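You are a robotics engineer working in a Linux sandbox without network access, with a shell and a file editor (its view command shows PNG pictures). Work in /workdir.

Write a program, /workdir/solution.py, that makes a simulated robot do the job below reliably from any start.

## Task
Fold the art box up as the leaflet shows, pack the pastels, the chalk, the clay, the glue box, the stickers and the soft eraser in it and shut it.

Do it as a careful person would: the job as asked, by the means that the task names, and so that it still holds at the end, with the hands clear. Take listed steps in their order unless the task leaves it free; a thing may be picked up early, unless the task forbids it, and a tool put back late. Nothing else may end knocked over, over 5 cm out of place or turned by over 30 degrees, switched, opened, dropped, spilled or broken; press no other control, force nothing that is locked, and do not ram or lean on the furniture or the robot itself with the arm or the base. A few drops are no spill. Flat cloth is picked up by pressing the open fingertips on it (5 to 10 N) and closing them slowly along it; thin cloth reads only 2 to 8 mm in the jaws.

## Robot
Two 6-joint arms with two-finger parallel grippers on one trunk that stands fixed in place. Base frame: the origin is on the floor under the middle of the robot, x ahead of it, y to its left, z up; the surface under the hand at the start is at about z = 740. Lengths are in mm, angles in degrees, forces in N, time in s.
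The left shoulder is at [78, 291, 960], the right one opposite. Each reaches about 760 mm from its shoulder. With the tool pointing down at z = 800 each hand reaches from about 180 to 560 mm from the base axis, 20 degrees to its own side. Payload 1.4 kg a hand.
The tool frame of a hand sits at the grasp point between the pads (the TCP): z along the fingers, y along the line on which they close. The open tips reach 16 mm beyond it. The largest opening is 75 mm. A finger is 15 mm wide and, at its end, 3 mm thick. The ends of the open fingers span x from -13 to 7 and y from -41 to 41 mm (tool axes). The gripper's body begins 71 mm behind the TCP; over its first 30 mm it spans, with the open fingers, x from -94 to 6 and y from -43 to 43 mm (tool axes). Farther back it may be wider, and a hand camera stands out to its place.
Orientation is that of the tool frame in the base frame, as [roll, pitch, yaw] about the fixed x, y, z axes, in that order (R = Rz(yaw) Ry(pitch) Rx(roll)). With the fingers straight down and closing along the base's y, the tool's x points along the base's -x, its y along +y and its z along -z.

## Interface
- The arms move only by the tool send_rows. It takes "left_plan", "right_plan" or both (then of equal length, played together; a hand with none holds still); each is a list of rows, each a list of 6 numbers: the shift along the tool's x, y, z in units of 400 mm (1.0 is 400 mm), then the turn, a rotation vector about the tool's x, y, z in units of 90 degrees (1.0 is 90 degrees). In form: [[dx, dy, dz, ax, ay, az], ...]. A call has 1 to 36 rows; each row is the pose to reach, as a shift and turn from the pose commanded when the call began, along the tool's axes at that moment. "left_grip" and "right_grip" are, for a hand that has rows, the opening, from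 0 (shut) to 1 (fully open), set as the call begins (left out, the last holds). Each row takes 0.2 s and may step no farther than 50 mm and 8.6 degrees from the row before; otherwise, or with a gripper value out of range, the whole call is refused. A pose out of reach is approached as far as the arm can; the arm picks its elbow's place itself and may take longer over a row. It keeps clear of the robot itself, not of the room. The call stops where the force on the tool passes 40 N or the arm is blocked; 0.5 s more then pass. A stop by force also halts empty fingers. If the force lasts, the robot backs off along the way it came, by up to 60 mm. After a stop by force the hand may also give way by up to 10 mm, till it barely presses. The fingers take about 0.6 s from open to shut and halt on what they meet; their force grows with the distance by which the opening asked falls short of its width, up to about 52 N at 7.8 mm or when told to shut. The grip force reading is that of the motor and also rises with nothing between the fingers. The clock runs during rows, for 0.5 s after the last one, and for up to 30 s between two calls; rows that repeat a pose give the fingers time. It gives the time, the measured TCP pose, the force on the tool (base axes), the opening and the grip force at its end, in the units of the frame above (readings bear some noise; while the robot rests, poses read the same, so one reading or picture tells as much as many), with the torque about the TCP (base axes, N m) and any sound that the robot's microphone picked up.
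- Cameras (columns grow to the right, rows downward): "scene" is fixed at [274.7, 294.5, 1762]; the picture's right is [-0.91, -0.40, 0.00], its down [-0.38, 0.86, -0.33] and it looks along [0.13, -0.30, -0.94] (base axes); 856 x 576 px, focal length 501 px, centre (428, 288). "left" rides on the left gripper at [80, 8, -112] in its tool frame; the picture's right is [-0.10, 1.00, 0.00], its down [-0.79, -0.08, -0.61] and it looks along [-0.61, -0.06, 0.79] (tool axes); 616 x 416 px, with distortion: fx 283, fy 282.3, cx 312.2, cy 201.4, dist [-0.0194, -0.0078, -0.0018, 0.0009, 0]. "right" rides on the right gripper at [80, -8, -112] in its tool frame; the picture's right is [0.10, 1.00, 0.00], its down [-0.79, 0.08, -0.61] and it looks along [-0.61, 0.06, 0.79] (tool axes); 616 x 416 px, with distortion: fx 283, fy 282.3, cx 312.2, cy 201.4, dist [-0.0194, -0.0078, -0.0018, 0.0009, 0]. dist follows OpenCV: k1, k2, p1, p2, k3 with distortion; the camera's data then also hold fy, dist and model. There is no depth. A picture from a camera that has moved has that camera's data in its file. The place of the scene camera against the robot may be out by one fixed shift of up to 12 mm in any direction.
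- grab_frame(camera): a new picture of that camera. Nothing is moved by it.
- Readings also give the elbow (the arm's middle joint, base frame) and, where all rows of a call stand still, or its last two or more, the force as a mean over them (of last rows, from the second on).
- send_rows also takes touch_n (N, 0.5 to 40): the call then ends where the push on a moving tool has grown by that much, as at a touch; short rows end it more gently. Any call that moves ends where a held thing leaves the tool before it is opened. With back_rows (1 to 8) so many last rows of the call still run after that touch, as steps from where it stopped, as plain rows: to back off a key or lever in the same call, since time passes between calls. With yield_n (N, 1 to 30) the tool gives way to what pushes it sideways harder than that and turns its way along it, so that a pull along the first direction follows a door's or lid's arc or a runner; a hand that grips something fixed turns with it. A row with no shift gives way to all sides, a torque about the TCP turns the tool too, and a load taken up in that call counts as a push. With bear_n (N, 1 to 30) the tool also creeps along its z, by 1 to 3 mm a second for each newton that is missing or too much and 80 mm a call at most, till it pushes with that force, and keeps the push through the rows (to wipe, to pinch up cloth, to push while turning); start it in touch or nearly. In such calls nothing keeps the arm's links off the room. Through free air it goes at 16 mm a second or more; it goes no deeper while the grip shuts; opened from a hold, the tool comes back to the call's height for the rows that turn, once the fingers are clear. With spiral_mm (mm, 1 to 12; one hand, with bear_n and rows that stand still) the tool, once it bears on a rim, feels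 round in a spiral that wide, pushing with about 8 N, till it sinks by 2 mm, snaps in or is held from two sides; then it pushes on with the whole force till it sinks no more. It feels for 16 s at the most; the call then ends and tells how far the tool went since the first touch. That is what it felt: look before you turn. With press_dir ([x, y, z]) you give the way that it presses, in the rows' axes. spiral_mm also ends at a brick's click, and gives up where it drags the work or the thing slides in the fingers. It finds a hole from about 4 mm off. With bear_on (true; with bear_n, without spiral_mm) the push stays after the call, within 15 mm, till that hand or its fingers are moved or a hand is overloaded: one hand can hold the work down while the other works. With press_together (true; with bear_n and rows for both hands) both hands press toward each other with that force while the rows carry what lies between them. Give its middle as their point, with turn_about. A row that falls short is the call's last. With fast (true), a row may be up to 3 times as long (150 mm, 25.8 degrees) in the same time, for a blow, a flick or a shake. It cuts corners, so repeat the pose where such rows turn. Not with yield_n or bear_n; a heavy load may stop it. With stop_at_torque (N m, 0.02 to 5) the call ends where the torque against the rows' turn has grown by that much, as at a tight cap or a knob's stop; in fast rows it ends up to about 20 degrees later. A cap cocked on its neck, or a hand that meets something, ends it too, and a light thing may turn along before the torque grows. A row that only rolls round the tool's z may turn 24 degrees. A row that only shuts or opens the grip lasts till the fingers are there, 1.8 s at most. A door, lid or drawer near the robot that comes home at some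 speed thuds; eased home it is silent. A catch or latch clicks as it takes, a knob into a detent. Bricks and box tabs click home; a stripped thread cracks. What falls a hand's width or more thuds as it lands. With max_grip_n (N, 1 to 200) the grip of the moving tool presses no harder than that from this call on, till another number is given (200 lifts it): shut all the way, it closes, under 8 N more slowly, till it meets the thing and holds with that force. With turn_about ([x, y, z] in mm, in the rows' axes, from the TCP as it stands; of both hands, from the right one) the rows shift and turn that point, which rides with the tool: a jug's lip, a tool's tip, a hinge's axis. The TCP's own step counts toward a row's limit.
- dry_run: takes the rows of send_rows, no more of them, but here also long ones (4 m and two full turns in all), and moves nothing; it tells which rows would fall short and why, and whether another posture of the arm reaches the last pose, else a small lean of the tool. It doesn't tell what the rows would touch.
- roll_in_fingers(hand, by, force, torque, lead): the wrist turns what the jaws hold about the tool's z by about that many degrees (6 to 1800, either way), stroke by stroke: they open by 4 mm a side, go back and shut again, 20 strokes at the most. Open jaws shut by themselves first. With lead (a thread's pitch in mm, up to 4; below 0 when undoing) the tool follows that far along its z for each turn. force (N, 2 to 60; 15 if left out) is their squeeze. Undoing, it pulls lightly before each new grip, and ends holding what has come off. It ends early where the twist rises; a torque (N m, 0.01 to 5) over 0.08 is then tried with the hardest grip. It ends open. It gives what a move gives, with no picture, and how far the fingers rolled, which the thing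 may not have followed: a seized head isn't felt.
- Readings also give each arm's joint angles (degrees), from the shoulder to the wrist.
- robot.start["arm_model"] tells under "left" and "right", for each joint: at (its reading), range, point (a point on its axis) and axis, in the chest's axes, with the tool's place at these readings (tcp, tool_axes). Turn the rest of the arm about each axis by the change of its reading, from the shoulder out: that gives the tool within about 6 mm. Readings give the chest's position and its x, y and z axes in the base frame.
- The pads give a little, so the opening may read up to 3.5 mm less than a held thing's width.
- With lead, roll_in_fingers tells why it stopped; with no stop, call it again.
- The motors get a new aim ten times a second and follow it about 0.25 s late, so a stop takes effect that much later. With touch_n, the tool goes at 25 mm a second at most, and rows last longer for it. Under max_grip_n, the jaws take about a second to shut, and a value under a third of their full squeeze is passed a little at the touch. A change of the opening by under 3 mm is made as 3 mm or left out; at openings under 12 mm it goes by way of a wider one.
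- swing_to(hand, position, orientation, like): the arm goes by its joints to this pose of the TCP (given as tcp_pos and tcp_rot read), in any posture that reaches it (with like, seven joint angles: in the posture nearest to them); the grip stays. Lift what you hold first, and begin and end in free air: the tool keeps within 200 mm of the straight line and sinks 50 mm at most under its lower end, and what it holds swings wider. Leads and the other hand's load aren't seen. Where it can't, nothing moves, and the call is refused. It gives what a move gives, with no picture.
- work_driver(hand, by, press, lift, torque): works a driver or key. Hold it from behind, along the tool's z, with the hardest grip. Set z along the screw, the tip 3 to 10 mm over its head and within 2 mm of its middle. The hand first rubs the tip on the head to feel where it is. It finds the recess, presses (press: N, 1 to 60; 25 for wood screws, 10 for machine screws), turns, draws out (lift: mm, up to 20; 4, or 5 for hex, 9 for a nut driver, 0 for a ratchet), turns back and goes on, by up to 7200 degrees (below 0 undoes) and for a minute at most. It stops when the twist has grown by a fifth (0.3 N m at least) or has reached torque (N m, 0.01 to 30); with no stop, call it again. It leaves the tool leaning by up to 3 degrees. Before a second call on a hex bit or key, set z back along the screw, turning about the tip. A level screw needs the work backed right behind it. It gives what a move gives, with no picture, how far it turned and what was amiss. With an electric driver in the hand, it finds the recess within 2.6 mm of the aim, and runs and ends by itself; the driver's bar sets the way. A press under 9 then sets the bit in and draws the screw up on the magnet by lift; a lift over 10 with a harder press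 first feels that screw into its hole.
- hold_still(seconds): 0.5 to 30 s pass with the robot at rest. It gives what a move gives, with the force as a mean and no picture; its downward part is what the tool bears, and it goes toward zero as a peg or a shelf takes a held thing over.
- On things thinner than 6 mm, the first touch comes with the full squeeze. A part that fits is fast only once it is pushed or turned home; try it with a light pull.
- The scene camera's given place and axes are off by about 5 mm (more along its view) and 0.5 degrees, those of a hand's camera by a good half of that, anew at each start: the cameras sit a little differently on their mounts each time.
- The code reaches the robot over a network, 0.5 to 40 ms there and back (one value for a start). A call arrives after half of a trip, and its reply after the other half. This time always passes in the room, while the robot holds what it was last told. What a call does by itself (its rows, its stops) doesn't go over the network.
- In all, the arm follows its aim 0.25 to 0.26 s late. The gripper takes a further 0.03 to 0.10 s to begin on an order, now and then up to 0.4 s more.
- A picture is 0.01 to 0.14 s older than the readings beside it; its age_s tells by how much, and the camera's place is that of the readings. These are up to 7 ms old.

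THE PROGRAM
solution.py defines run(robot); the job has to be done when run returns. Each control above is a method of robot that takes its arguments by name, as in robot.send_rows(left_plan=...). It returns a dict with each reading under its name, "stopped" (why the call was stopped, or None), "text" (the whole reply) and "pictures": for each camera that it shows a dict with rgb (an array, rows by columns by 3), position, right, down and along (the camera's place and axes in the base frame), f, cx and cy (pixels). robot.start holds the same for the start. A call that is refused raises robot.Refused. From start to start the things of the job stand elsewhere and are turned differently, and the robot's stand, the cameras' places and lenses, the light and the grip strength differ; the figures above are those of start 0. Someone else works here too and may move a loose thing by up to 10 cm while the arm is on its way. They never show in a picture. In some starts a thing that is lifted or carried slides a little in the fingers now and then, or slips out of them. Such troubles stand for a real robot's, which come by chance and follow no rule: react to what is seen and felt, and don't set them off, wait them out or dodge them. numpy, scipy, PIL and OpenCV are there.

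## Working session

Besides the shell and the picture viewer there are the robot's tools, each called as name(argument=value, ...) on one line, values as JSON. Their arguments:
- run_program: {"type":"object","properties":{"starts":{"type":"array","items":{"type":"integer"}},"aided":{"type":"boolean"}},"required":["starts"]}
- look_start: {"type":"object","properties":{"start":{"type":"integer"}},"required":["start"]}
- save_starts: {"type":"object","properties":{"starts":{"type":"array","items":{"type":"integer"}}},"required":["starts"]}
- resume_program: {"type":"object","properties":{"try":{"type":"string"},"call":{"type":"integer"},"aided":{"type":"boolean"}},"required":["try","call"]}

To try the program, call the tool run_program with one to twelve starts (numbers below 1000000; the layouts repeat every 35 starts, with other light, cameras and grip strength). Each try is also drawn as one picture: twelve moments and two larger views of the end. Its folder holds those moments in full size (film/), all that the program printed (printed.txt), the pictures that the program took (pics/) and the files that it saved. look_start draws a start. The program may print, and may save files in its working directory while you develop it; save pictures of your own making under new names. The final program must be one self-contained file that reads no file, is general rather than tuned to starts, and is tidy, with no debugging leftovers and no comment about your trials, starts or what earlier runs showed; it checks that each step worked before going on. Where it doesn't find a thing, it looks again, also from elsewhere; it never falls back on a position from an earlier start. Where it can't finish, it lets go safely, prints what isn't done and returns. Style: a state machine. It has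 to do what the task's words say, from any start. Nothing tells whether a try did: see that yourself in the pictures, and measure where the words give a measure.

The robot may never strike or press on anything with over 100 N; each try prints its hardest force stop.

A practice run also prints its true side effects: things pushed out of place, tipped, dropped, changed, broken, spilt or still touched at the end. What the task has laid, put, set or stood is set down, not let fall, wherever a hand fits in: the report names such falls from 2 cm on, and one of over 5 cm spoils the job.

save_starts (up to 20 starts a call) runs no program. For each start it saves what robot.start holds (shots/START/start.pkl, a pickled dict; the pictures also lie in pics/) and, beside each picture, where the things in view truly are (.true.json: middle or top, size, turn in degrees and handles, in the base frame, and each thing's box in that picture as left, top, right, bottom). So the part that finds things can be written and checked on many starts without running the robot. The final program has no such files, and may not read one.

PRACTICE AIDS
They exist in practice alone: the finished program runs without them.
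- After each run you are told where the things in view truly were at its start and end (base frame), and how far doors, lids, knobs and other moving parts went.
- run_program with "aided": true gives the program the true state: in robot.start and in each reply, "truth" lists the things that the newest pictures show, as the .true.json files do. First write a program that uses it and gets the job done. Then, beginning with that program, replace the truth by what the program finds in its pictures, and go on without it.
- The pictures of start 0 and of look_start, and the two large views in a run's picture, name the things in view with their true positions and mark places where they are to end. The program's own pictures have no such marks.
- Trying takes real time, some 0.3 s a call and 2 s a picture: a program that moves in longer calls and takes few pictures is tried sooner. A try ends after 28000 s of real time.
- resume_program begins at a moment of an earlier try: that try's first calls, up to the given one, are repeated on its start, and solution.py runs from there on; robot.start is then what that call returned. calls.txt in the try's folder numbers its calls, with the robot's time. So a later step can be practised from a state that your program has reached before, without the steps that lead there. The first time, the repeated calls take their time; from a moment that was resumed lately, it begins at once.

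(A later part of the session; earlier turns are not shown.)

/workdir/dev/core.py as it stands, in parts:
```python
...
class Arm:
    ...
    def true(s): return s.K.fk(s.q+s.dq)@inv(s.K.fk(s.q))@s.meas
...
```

View /tmp/b.png

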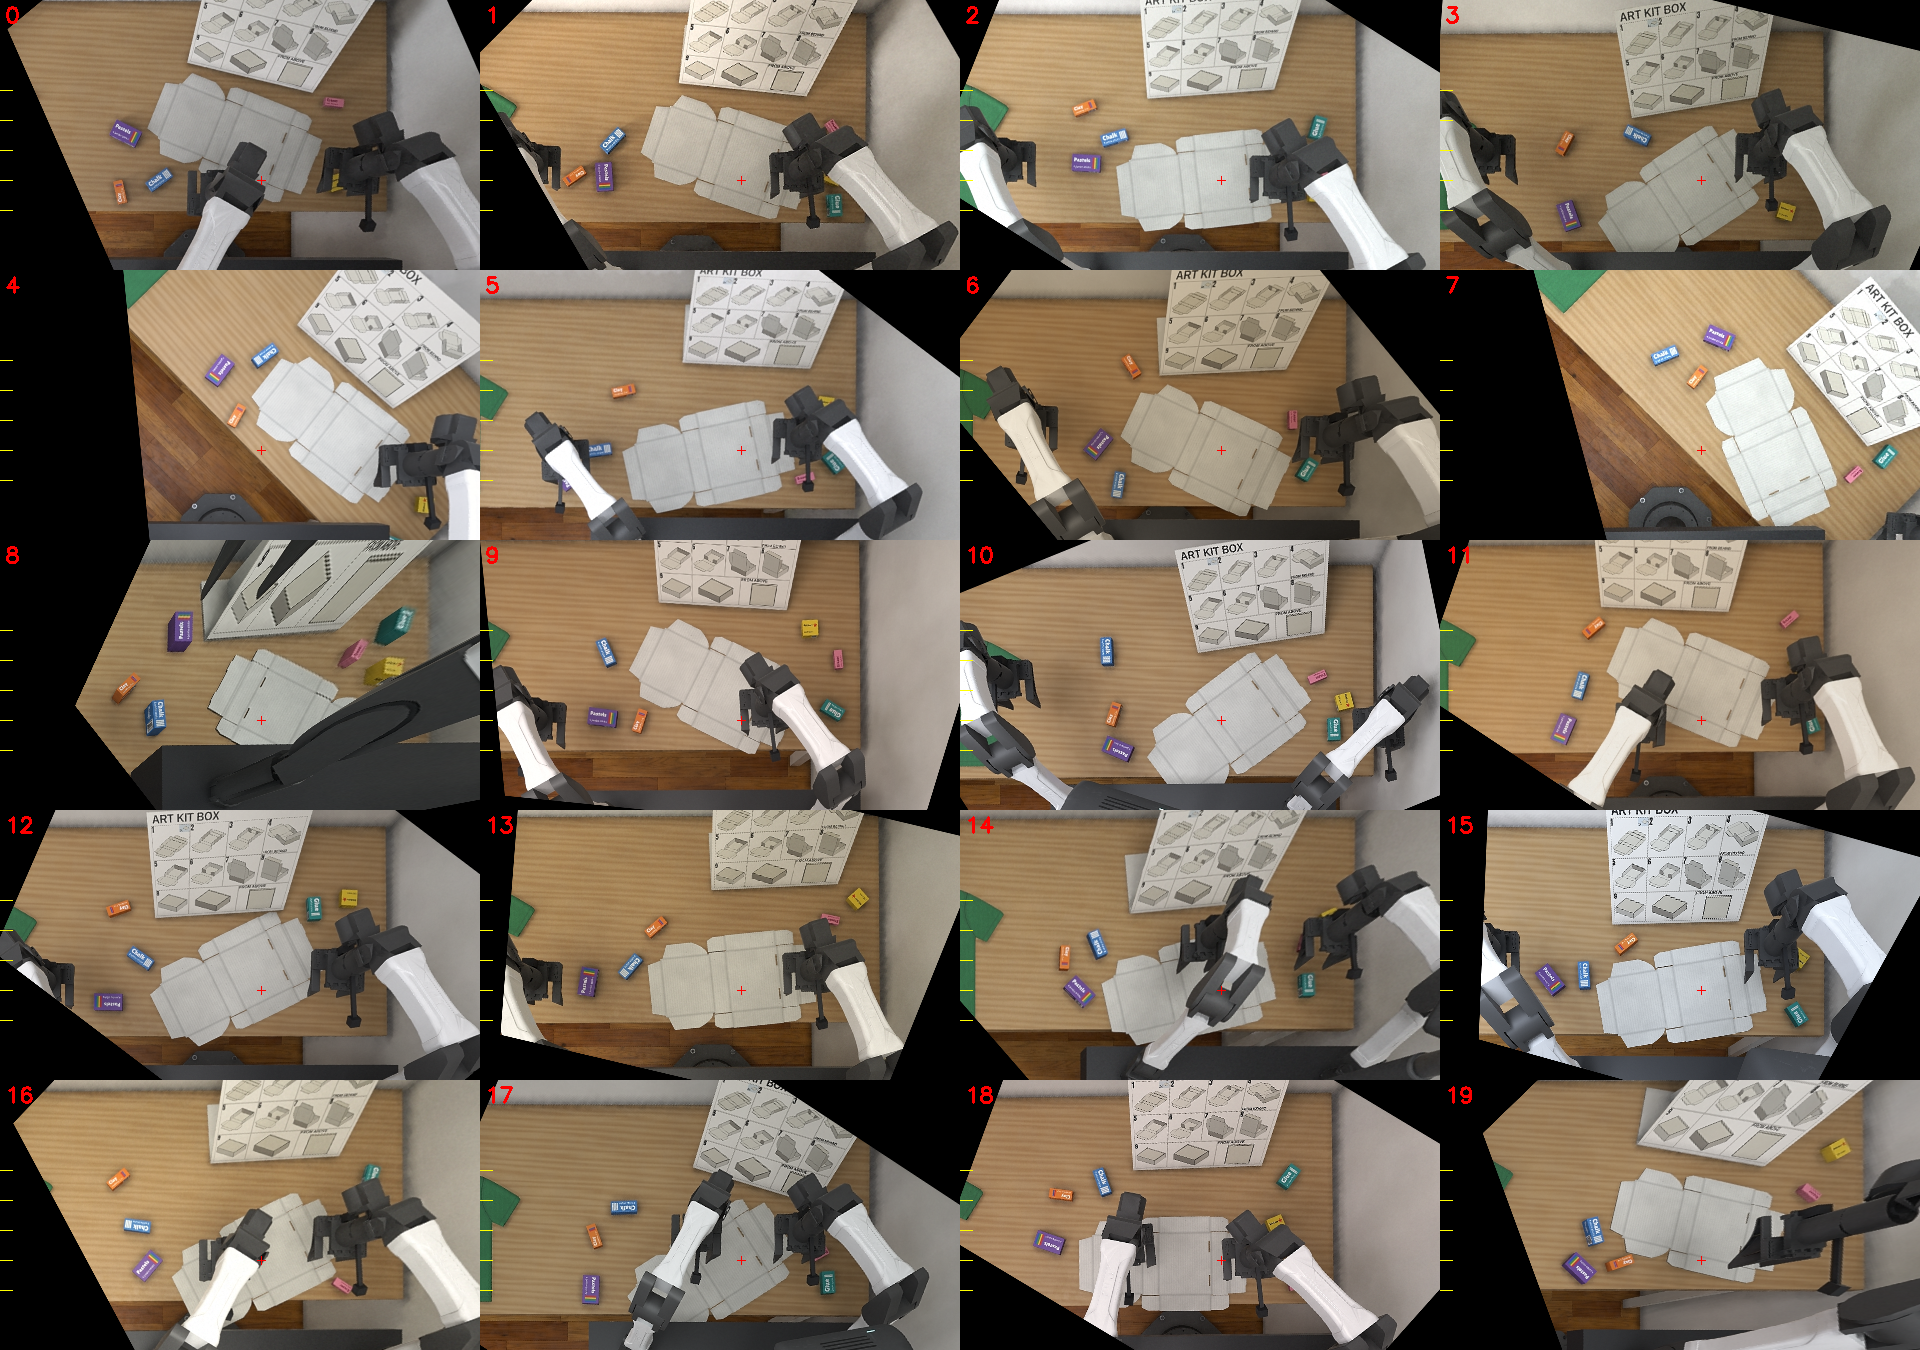

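View /tmp/a.png

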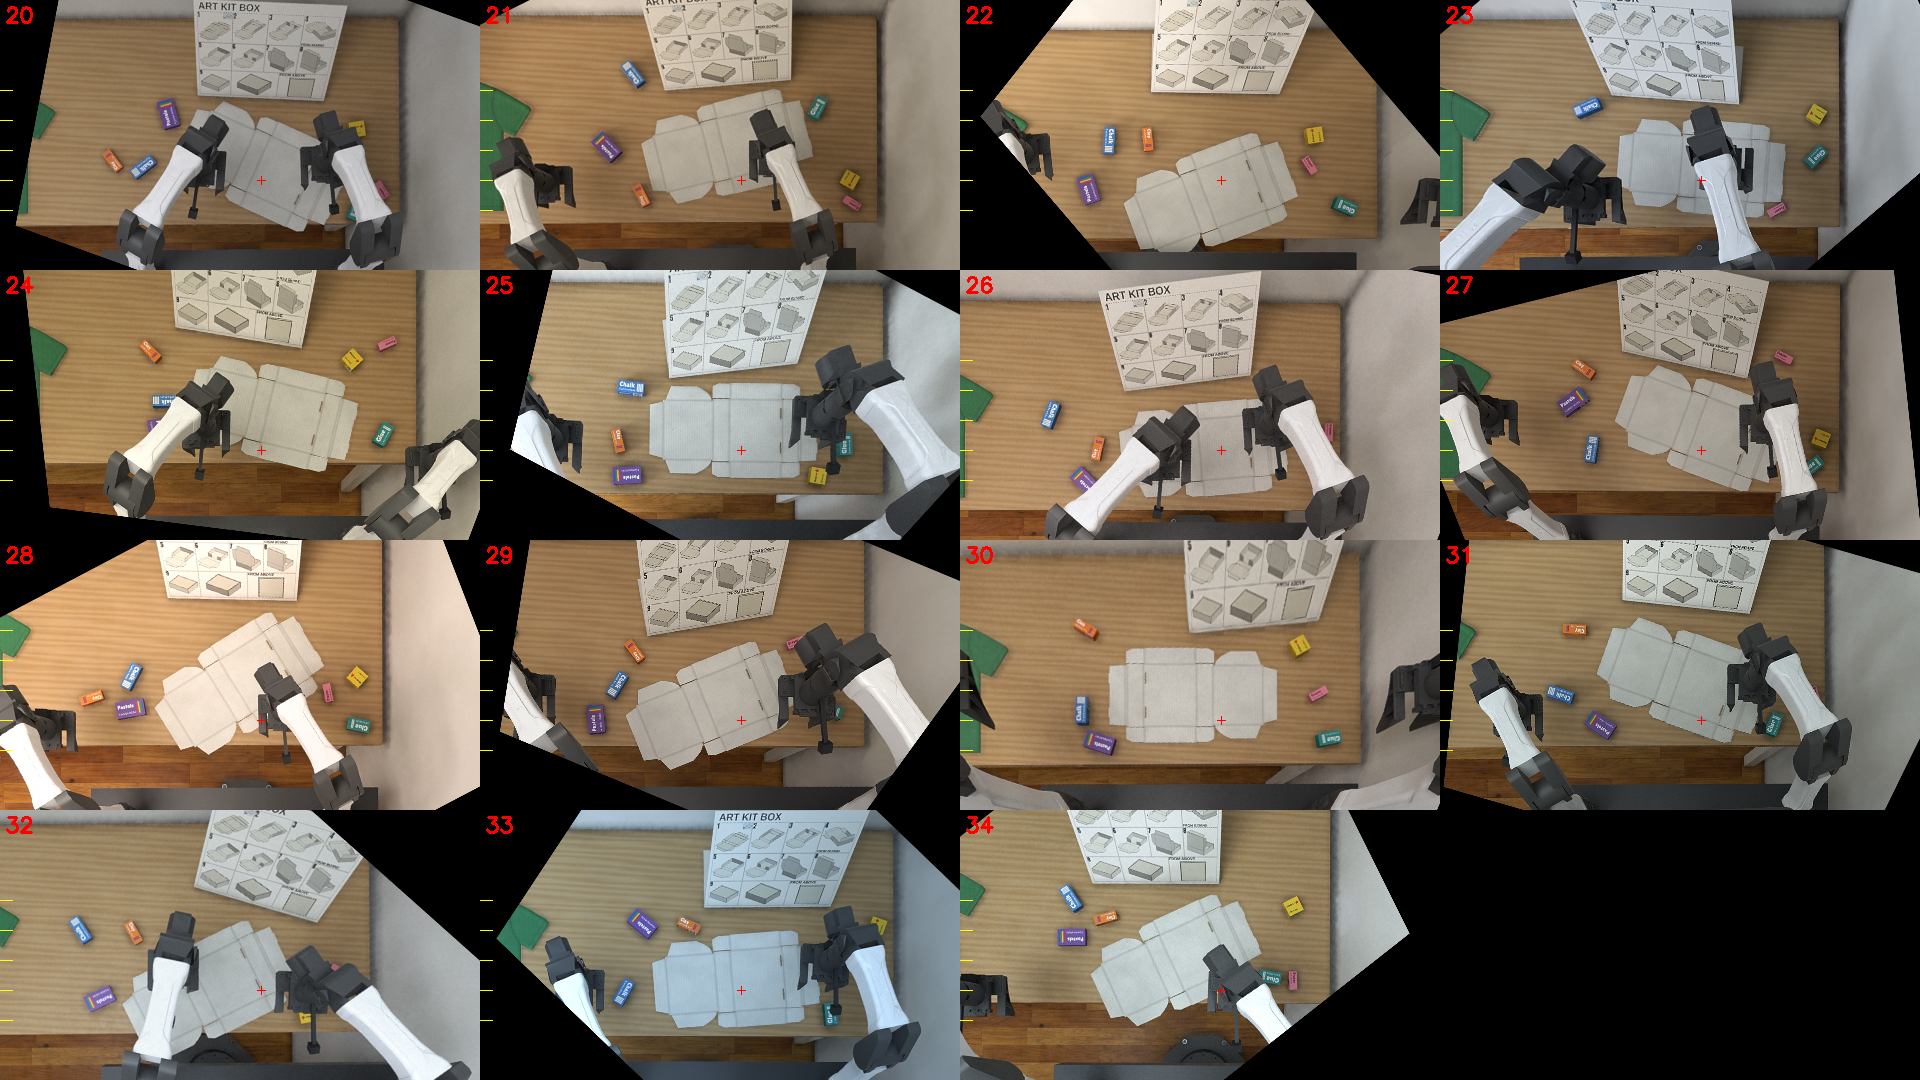

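```bash
cd /workdir; python3 - <<'E'
import pickle,json,numpy as np
np.set_printoptions(precision=0,suppress=True,linewidth=200)
for s in range(35):
    st=pickle.load(open(f'shots/{s}/start.pkl','rb')); T={}
    for c in ('scene','left','right'):
        t=json.load(open(f'shots/{s}/pics/000_{c}.true.json'))
        for x in t: T[x['name']]=x
    b=T['art box']; p=st['pictures']['scene']
    print(s,b['centre'][:2],b['yaw'],b['foot_top_z'][0],round(st['chest position'][2]),'cam',np.array(p['position']),round(p['f']),p['rgb'].shape[:2],'dist' in p,np.array(st['left_tcp_pos']),np.array(st['right_tcp_pos']))
E
sed -n 1,74p dev/t3.py; cat dev/t4.py
```

```text
from base import *
from scipy.optimize import least_squares
from scipy.ndimage import map_coordinates
st,rec=pickle.load(open('../runs/004_start25/rec.pkl','rb'))
P0=dict(iy=-196,ix=95.5,ix2=99.5,ty=-198.5,t0=40,t1=74,fx=101.5,ex0=104.5,ex1=152.5,ey=142.5,cx=141.5,cy=123,sx=154.8,
 wx=140.5,wy0=146,wy1=196,wy2=281,wy3=297,wa=110,way=152,wb=125,wby=169,lx0=91,lx1=80,ly=348,s0=37.5,s1=74.5,sy0=-83,sy1=-77.5)
names=list(P0)
def segs(v):
    p=type('o',(),dict(zip(names,v)))
    L=[[(0,p.iy),(p.t0-3,p.iy)],[(p.t0+2,p.ty),(p.t1-2,p.ty)],[(p.t1+3,p.iy),(p.ix,p.iy),(p.ix2,-146.5)],
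       [(p.fx,-139),(p.fx,-88)],[(p.ex0,-88),(p.ex0,-p.ey),(p.cx,-p.ey),(p.ex1,-p.cy),(p.ex1,-86)],[(p.sx,-82),(p.sx,82)],
       [(p.ex1,86),(p.ex1,p.cy),(p.cx,p.ey),(p.ex0,p.ey),(p.ex0,88)],[(p.fx,88),(p.fx,139)],
       [(97.1,p.wy0),(110,p.way),(125,p.wby),(p.wx,p.wy1),(p.wx,p.wy2),(97.1,p.wy3)],[(p.lx0,302.8),(p.lx1,p.ly),(0,p.ly)],
       [(p.s0,p.sy0),(p.s0,p.sy1),(p.s1,p.sy1),(p.s1,p.sy0),(p.s0,p.sy0)]]
    S=[(a,b) for l in L for a,b in zip(l,l[1:])]
    S=np.array(S,float); M=S[:,::-1]*[-1,1]
    return np.concatenate([S,M])
v0=np.array(list(P0.values()),float)
S=segs(v0); idx=[];fr=[]
for i,(a,b) in enumerate(S):
    l=np.linalg.norm(b-a); n=max(1,int((l-4)/4))
    for k in range(n): idx.append(i); fr.append((2+(k+.5)/n*(l-4))/l)
idx=np.array(idx); fr=np.array(fr)[:,None]
def pts(v):
    S=segs(v); P=S[idx,0]*(1-fr)+S[idx,1]*fr; D=S[idx,1]-S[idx,0]; D/=np.linalg.norm(D,axis=1)[:,None]
    return np.c_[P,np.full(len(P),1.4)],np.c_[D,0*D[:,0]]
def dT(x): return pose(x[:3],rotv(x[3:6]/200))
def match(p,T,v,rad):
    if 'L' not in p:
        f=p['rgb'].astype(np.float32); p['L']=cv2.GaussianBlur(f[...,2],(0,0),0.6)
        dark=((f.max(2)<95)&(f.max(2)-f.min(2)<22)).astype(np.uint8)
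        p['M']=cv2.dilate(cv2.morphologyEx(dark,cv2.MORPH_OPEN,np.ones((6,6))),np.ones((9,9)))
    P,D=pts(v); Pc=app(T,P); uv=project(p,Pc); t=project(p,app(T,P+D))-uv; t/=np.linalg.norm(t,axis=1)[:,None]
    n=np.c_[t[:,1],-t[:,0]]; o=project(p,app(T,P+np.c_[D[:,1],-D[:,0],0*D[:,0]]))-uv; n*=np.sign((n*o).sum(1))[:,None]
    s=np.arange(-rad-3,rad+3.01,0.5); Q=uv[:,None]+s[None,:,None]*n[:,None]
    h,w=p['L'].shape
    ok=(Pc[:,2]>40)&(uv[:,0]>4)&(uv[:,0]<w-5)&(uv[:,1]>4)&(uv[:,1]<h-5)
    I=sum(map_coordinates(p['L'],[Q[...,1]+k*t[:,1:2],Q[...,0]+k*t[:,0:1]],order=1,mode='nearest') for k in(-1,0,1))/3
    M=map_coordinates(p['M'],[Q[...,1],Q[...,0]],order=0,mode='nearest')
    g=(I[:,:-2]-I[:,2:]); g[M[:,1:-1]>0]=0
    sc=g*np.exp(-0.5*(s[1:-1]/rad)**2)*(I[:,:-2]>70)
    k=np.argmax(sc[:,4:-4],1)+4; r=np.arange(len(k))
    for _ in range(2): k=np.clip(k+(g[r,k+1]>g[r,k])-(g[r,k-1]>g[r,k]),1,g.shape[1]-2)
    a,b,c=g[r,k-1],g[r,k],g[r,k+1]; d=s[1:-1][k]+0.5*np.clip(0.5*(a-c)/np.minimum(a-2*b+c,-1e-6),-1,1)
    ok&=(b>10)&(M[r,len(s)//2]==0)
    return np.where(ok)[0],(uv+d[:,None]*n)[ok],n[ok]
def res(p,T,v,m,P=None):
    if P is None: P=pts(v)[0]
    return ((project(p,app(T,P[m[0]]))-m[1])*m[2]).sum(1)
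B=pose([461,-111,741.4],rot([0,0,1],-0.4))
def fit(p,T,v,rads):
    P=pts(v)[0]
    for rad in rads:
        m=match(p,T,v,rad)
        x=least_squares(lambda x:np.r_[res(p,dT(x)@T,v,m,P),x*0.02],np.zeros(6),loss='cauchy',f_scale=max(rad/6,0.4)).x; T=dT(x)@T
    r=res(p,T,v,m,P); return T,m,(np.abs(r)<0.8).sum(),np.median(np.abs(r))
if __name__=='__main__':
    v=v0.copy()
    for r in rec: r['T']=inv(campose(r['pic']))@B
    for it in range(4):
        for r in rec:
            r['T'],r['m'],r['n'],r['med']=fit(r['pic'],r['T'],v,[30,20,12,8,4,3] if it==0 else [4,2])
        good=[r for r in rec if r['med']<0.6 and r['n']>60]
        def f(x):
            P=pts(x)[0]; return np.concatenate([res(r['pic'],r['T'],x,r['m'],P) for r in good]+[(x-v0)*0.05])
        v=least_squares(f,v,loss='cauchy',f_scale=0.5).x
        print(len(good),np.median([r['med'] for r in good]))
    print({k:round(float(x),1) for k,x in zip(names,v)})
    for i,r in enumerate(rec):
        E=inv(campose(r['pic']))@B@inv(r['T']); s=r['side']; Tt=pose(r[s+'_tcp_pos'],rpy(r[s+'_tcp_rot']))
        true=campose(r['pic'])@E@inv(campose(r['pic']))@Tt
        if i%2==0: print(i,r['n'],round(r['med'],2),'tcp err',true[:3,3]-Tt[:3,3],'rot',np.degrees(logR(true[:3,:3]@Tt[:3,:3].T)))
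    for r in rec: r['pic'].pop('L'); r['pic'].pop('M')
    pickle.dump((st,rec,v),open('/tmp/fit.pkl','wb'))
from base import *
from scipy.optimize import least_squares
st,rec,v=pickle.load(open('/tmp/fit.pkl','rb'))
def dT(x): return pose(x[:3],rotv(np.radians(x[3:6])))
B0=pose([461,-111,741.4],rot([0,0,1],-0.4))
np.set_printoptions(precision=2)
def grav(K,q):
    F=K.frames(q); T,Jm,P,A=K.jac(q)
    c=[(P[1]+P[2])/2,(P[2]+P[3])/2,P[4],app(T,[-44,0,-100])]; m=[1.4,1.0,0.6,0.9]; first=[1,2,3,5]
    tau=np.zeros(6)
    for ci,mi,f in zip(c,m,first):
        for j in range(f+1): tau[j]+=A[j]@np.cross((ci-P[j])/1000,[0,0,-9.81*mi])
    return tau
for side in ('left','right'):
    K=Kin(st,side); R=[r for r in rec if r['side']==side]
    prev=K.q0
    for r in R:
        r['q']=np.array(r[side+'_joint angles'])[J]; r['dir']=np.sign(r['q']-prev); prev=r['q']; r['tau']=grav(K,r['q'])
        r['Tm']=pose(r[side+'_tcp_pos'],rpy(r[side+'_tcp_rot']))
        r['C']=inv(r['Tm'])@campose(r['pic'])
    C0=blend(R[0]['C'],R[0]['C'],0)
    print('C spread',np.std([r['C'][:3,3] for r in R],0), np.std([np.degrees(logR(r['C'][:3,:3]@C0[:3,:3].T)) for r in R],0), np.mean([r['C'][:3,3] for r in R],0))
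    C0[:3,3]=np.mean([r['C'][:3,3] for r in R],0); C0[:3,:3]=Rot.from_matrix([r['C'][:3,:3] for r in R]).mean().as_matrix()
    print('start C',(inv(K.T0)@campose(st['pictures'][side]))[:3].round(3).tolist())
    for src in ('fk','tcp','cam'):
      for mode in ('off','off+sag','off+sag+sgn','off+sag+sgn+dir'):
        def f(x,raw=False):
            out=[]
            for r in R:
                dq=x[:6].copy()
                if 'sag' in mode: dq+=x[15:21]*r['tau']
                if 'sgn' in mode: dq+=x[21:27]*np.tanh(r['tau']/0.05)
                if 'dir' in mode: dq+=x[27:33]*r['dir']
                D=K.fk(r['q']+dq)@inv(K.fk(r['q']))
                Tm={'fk':K.fk(r['q']),'tcp':r['Tm'],'cam':campose(r['pic'])@inv(C0)}[src]
                Tt=D@Tm
                obs=B0@dT([x[12],x[13],0,0,0,x[14]])@inv(r['T'])@inv(dT(x[6:12])@C0)
                out.append(np.r_[obs[:3,3]-Tt[:3,3],np.degrees(logR(obs[:3,:3]@Tt[:3,:3].T))*3])
            if raw: return np.array(out)
            return np.r_[np.ravel(out),x[:6]/3,x[6:9]/3,x[9:12]/0.5,x[12:15]/0.5,x[15:]/1]
        x=least_squares(f,np.zeros(33)).x; e=f(x,True)
        print(side,src,mode,'rms',e.std(0)/[1,1,1,3,3,3])
        if src=='fk': print('    off',x[:6],'cam',x[6:12],'B',x[12:15],'\n    sag',x[15:21],'sgn',x[21:27],'dir',x[27:])Traceback (most recent call last):
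  File "<stdin>", line 7, in <module>
TypeError: string indices must be integers, not 'str'
```

```bash
cd /workdir; cat > dev/shots.py <<'E'
import pickle,json
def start(s): return pickle.load(open(f'/workdir/shots/{s}/start.pkl','rb'))
def truth(s):
    T={}
    for c in ('scene','left','right'):
        t=json.load(open(f'/workdir/shots/{s}/pics/000_{c}.true.json'))
        for x in (t if isinstance(t,list) else t['things']): T[x['name']]=x
    return T
E
cd dev; python3 - <<'E'
from shots import *
import numpy as np
np.set_printoptions(precision=0,suppress=True,linewidth=200)
for s in range(35):
    st=start(s); T=truth(s); b=T['art box']; p=st['pictures']['scene']
    print(s,b['centre'][:2],b['yaw'],b['foot_top_z'][0],round(st['chest position'][2]),'cam',np.array(p['position']),round(p['f']),p['rgb'].shape[:2],'dist' in p,np.array(st['left_tcp_pos']),np.array(st['right_tcp_pos']))
E
```

```text
0 [523.0, -47.0] -22.0 740.0 960 cam [ 275.  294. 1762.] 501 (576, 856) False [297. 154. 997.] [ 350. -182.  950.]
1 [451.0, -93.0] -18.0 740.0 960 cam [ 194.  240. 1827.] 506 (576, 856) False [336. 513. 951.] [ 312. -122.  950.]
2 [399.0, -88.0] 6.0 740.0 960 cam [ 214.  134. 1829.] 562 (576, 856) False [351. 496. 950.] [ 300. -147. 1003.]
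3 [386.0, -65.0] 33.0 740.0 960 cam [ 118.   76. 1816.] 569 (576, 856) False [348. 499. 952.] [ 350. -182.  952.]
4 [420.0, -366.0] -38.0 740.0 960 cam [ 292.  143. 1808.] 502 (576, 856) False [316. 347. 951.] [ 285. -367.  979.]
5 [386.0, -16.0] 12.0 740.0 960 cam [  44.  292. 2182.] 628 (576, 856) False [248. 480. 982.] [ 309. -123.  984.]
6 [364.0, -77.0] -25.0 740.0 960 cam [ 185.  287. 1777.] 540 (576, 856) False [354. 494. 950.] [ 322. -228.  951.]
7 [358.0, -341.0] -66.0 740.0 960 cam [ 374.   56. 1841.] 495 (576, 856) False [315. 347. 950.] [ 157. -543.  983.]
8 [410.0, -90.0] 152.0 740.0 960 cam [-102.  752. 1098.] 791 (576, 856) False [279. 441. 956.] [ 243. -484.  951.]
9 [484.0, -66.0] -27.0 740.0 960 cam [  42.   32. 2103.] 791 (576, 856) False [272. 447. 999.] [ 310. -124.  978.]
10 [413.0, -158.0] 36.0 740.0 960 cam [ -61. -203. 2152.] 762 (576, 856) False [370. 458. 951.] [ 222. -508. 1003.]
11 [510.0, -111.0] -23.0 740.0 960 cam [ 225.  130. 1823.] 534 (576, 856) False [310. 126. 952.] [ 367. -235.  950.]
12 [472.0, -49.0] 26.0 740.0 960 cam [ 179.  232. 1829.] 623 (576, 856) False [325. 532. 952.] [ 353. -176.  951.]
13 [450.0, -109.0] 6.0 740.0 960 cam [ 244.   80. 1875.] 711 (576, 856) False [350. 496. 952.] [ 376. -204.  950.]
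14 [403.0, -8.0] 13.0 740.0 960 cam [-263.  856. 2227.] 791 (576, 856) False [354. 167. 947.] [ 358. -166.  950.]
15 [398.0, -75.0] 10.0 740.0 960 cam [   4.  174. 1784.] 774 (576, 856) False [346. 501. 950.] [ 353. -177.  950.]
16 [413.0, -116.0] 26.0 740.0 960 cam [ 216.  306. 1825.] 526 (576, 856) False [306. 128. 951.] [ 356. -164.  951.]
17 [388.0, -19.0] 33.0 740.0 960 cam [ -50.  324. 2161.] 716 (576, 856) False [ 302.  142. 1010.] [ 310. -123.  991.]
18 [391.0, 58.0] 0.0 740.0 960 cam [ 249.  188. 1863.] 646 (576, 856) False [359. 224. 949.] [326. -72. 950.]
19 [503.0, -105.0] -13.0 740.0 960 cam [ 104. 1041. 1622.] 791 (576, 856) False [321.  93. 951.] [ 236. -496. 1018.]
20 [421.0, -136.0] -25.0 740.0 960 cam [  68.   43. 2165.] 791 (576, 856) False [315. 112. 986.] [ 333. -212.  951.]
21 [521.0, -101.0] 13.0 740.0 960 cam [  97. -146. 2216.] 614 (576, 856) False [282. 436. 950.] [ 353. -175.  951.]
22 [367.0, -99.0] 20.0 740.0 960 cam [ 185.  221. 1858.] 671 (576, 856) False [359. 483. 951.] [ 233. -490. 1016.]
23 [450.0, -146.0] -5.0 740.0 960 cam [ 183. -326. 1807.] 536 (576, 856) False [ 255.   94. 1004.] [ 336. -205.  982.]
24 [503.0, -173.0] -14.0 740.0 960 cam [ -28.  -32. 2090.] 791 (576, 856) False [322.  86. 952.] [ 228. -503.  950.]
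25 [461.0, -111.0] 0.0 740.0 960 cam [ 100.  181. 1775.] 679 (576, 856) False [277. 438. 994.] [ 350. -182.  951.]
26 [413.0, -97.0] 5.0 740.0 960 cam [ 125.   32. 1895.] 606 (576, 856) False [262.  82. 994.] [ 354. -175.  951.]
27 [442.0, -141.0] -20.0 740.0 960 cam [  36.  -86. 2135.] 791 (576, 856) False [358. 478. 951.] [ 320. -232. 1024.]
28 [542.0, -69.0] 32.0 740.0 960 cam [ 130.  -89. 2190.] 703 (576, 856) False [265. 456. 996.] [ 308. -130.  952.]
29 [463.0, -37.0] 22.0 740.0 960 cam [  99.  208. 1806.] 722 (576, 856) False [330. 526. 952.] [ 307. -130. 1001.]
30 [480.0, 93.0] 180.0 740.0 960 cam [  25.   11. 1474.] 334 (576, 856) False [ 253.  470. 1015.] [ 270. -455.  951.]
31 [499.0, -80.0] -20.0 740.0 960 cam [   5.  123. 2093.] 791 (576, 856) False [274. 446. 973.] [ 360. -162.  951.]
32 [430.0, 37.0] 26.0 740.0 960 cam [ 285.  237. 1831.] 467 (576, 856) False [374. 220. 950.] [320. -94. 951.]
33 [446.0, -127.0] 4.0 740.0 960 cam [  75.  226. 2156.] 791 (576, 856) False [292. 416. 986.] [ 359. -219.  984.]
34 [525.0, 17.0] 25.0 740.0 960 cam [ 291.  -20. 1816.] 584 (576, 856) False [310. 547. 951.] [323. -86. 951.]
```

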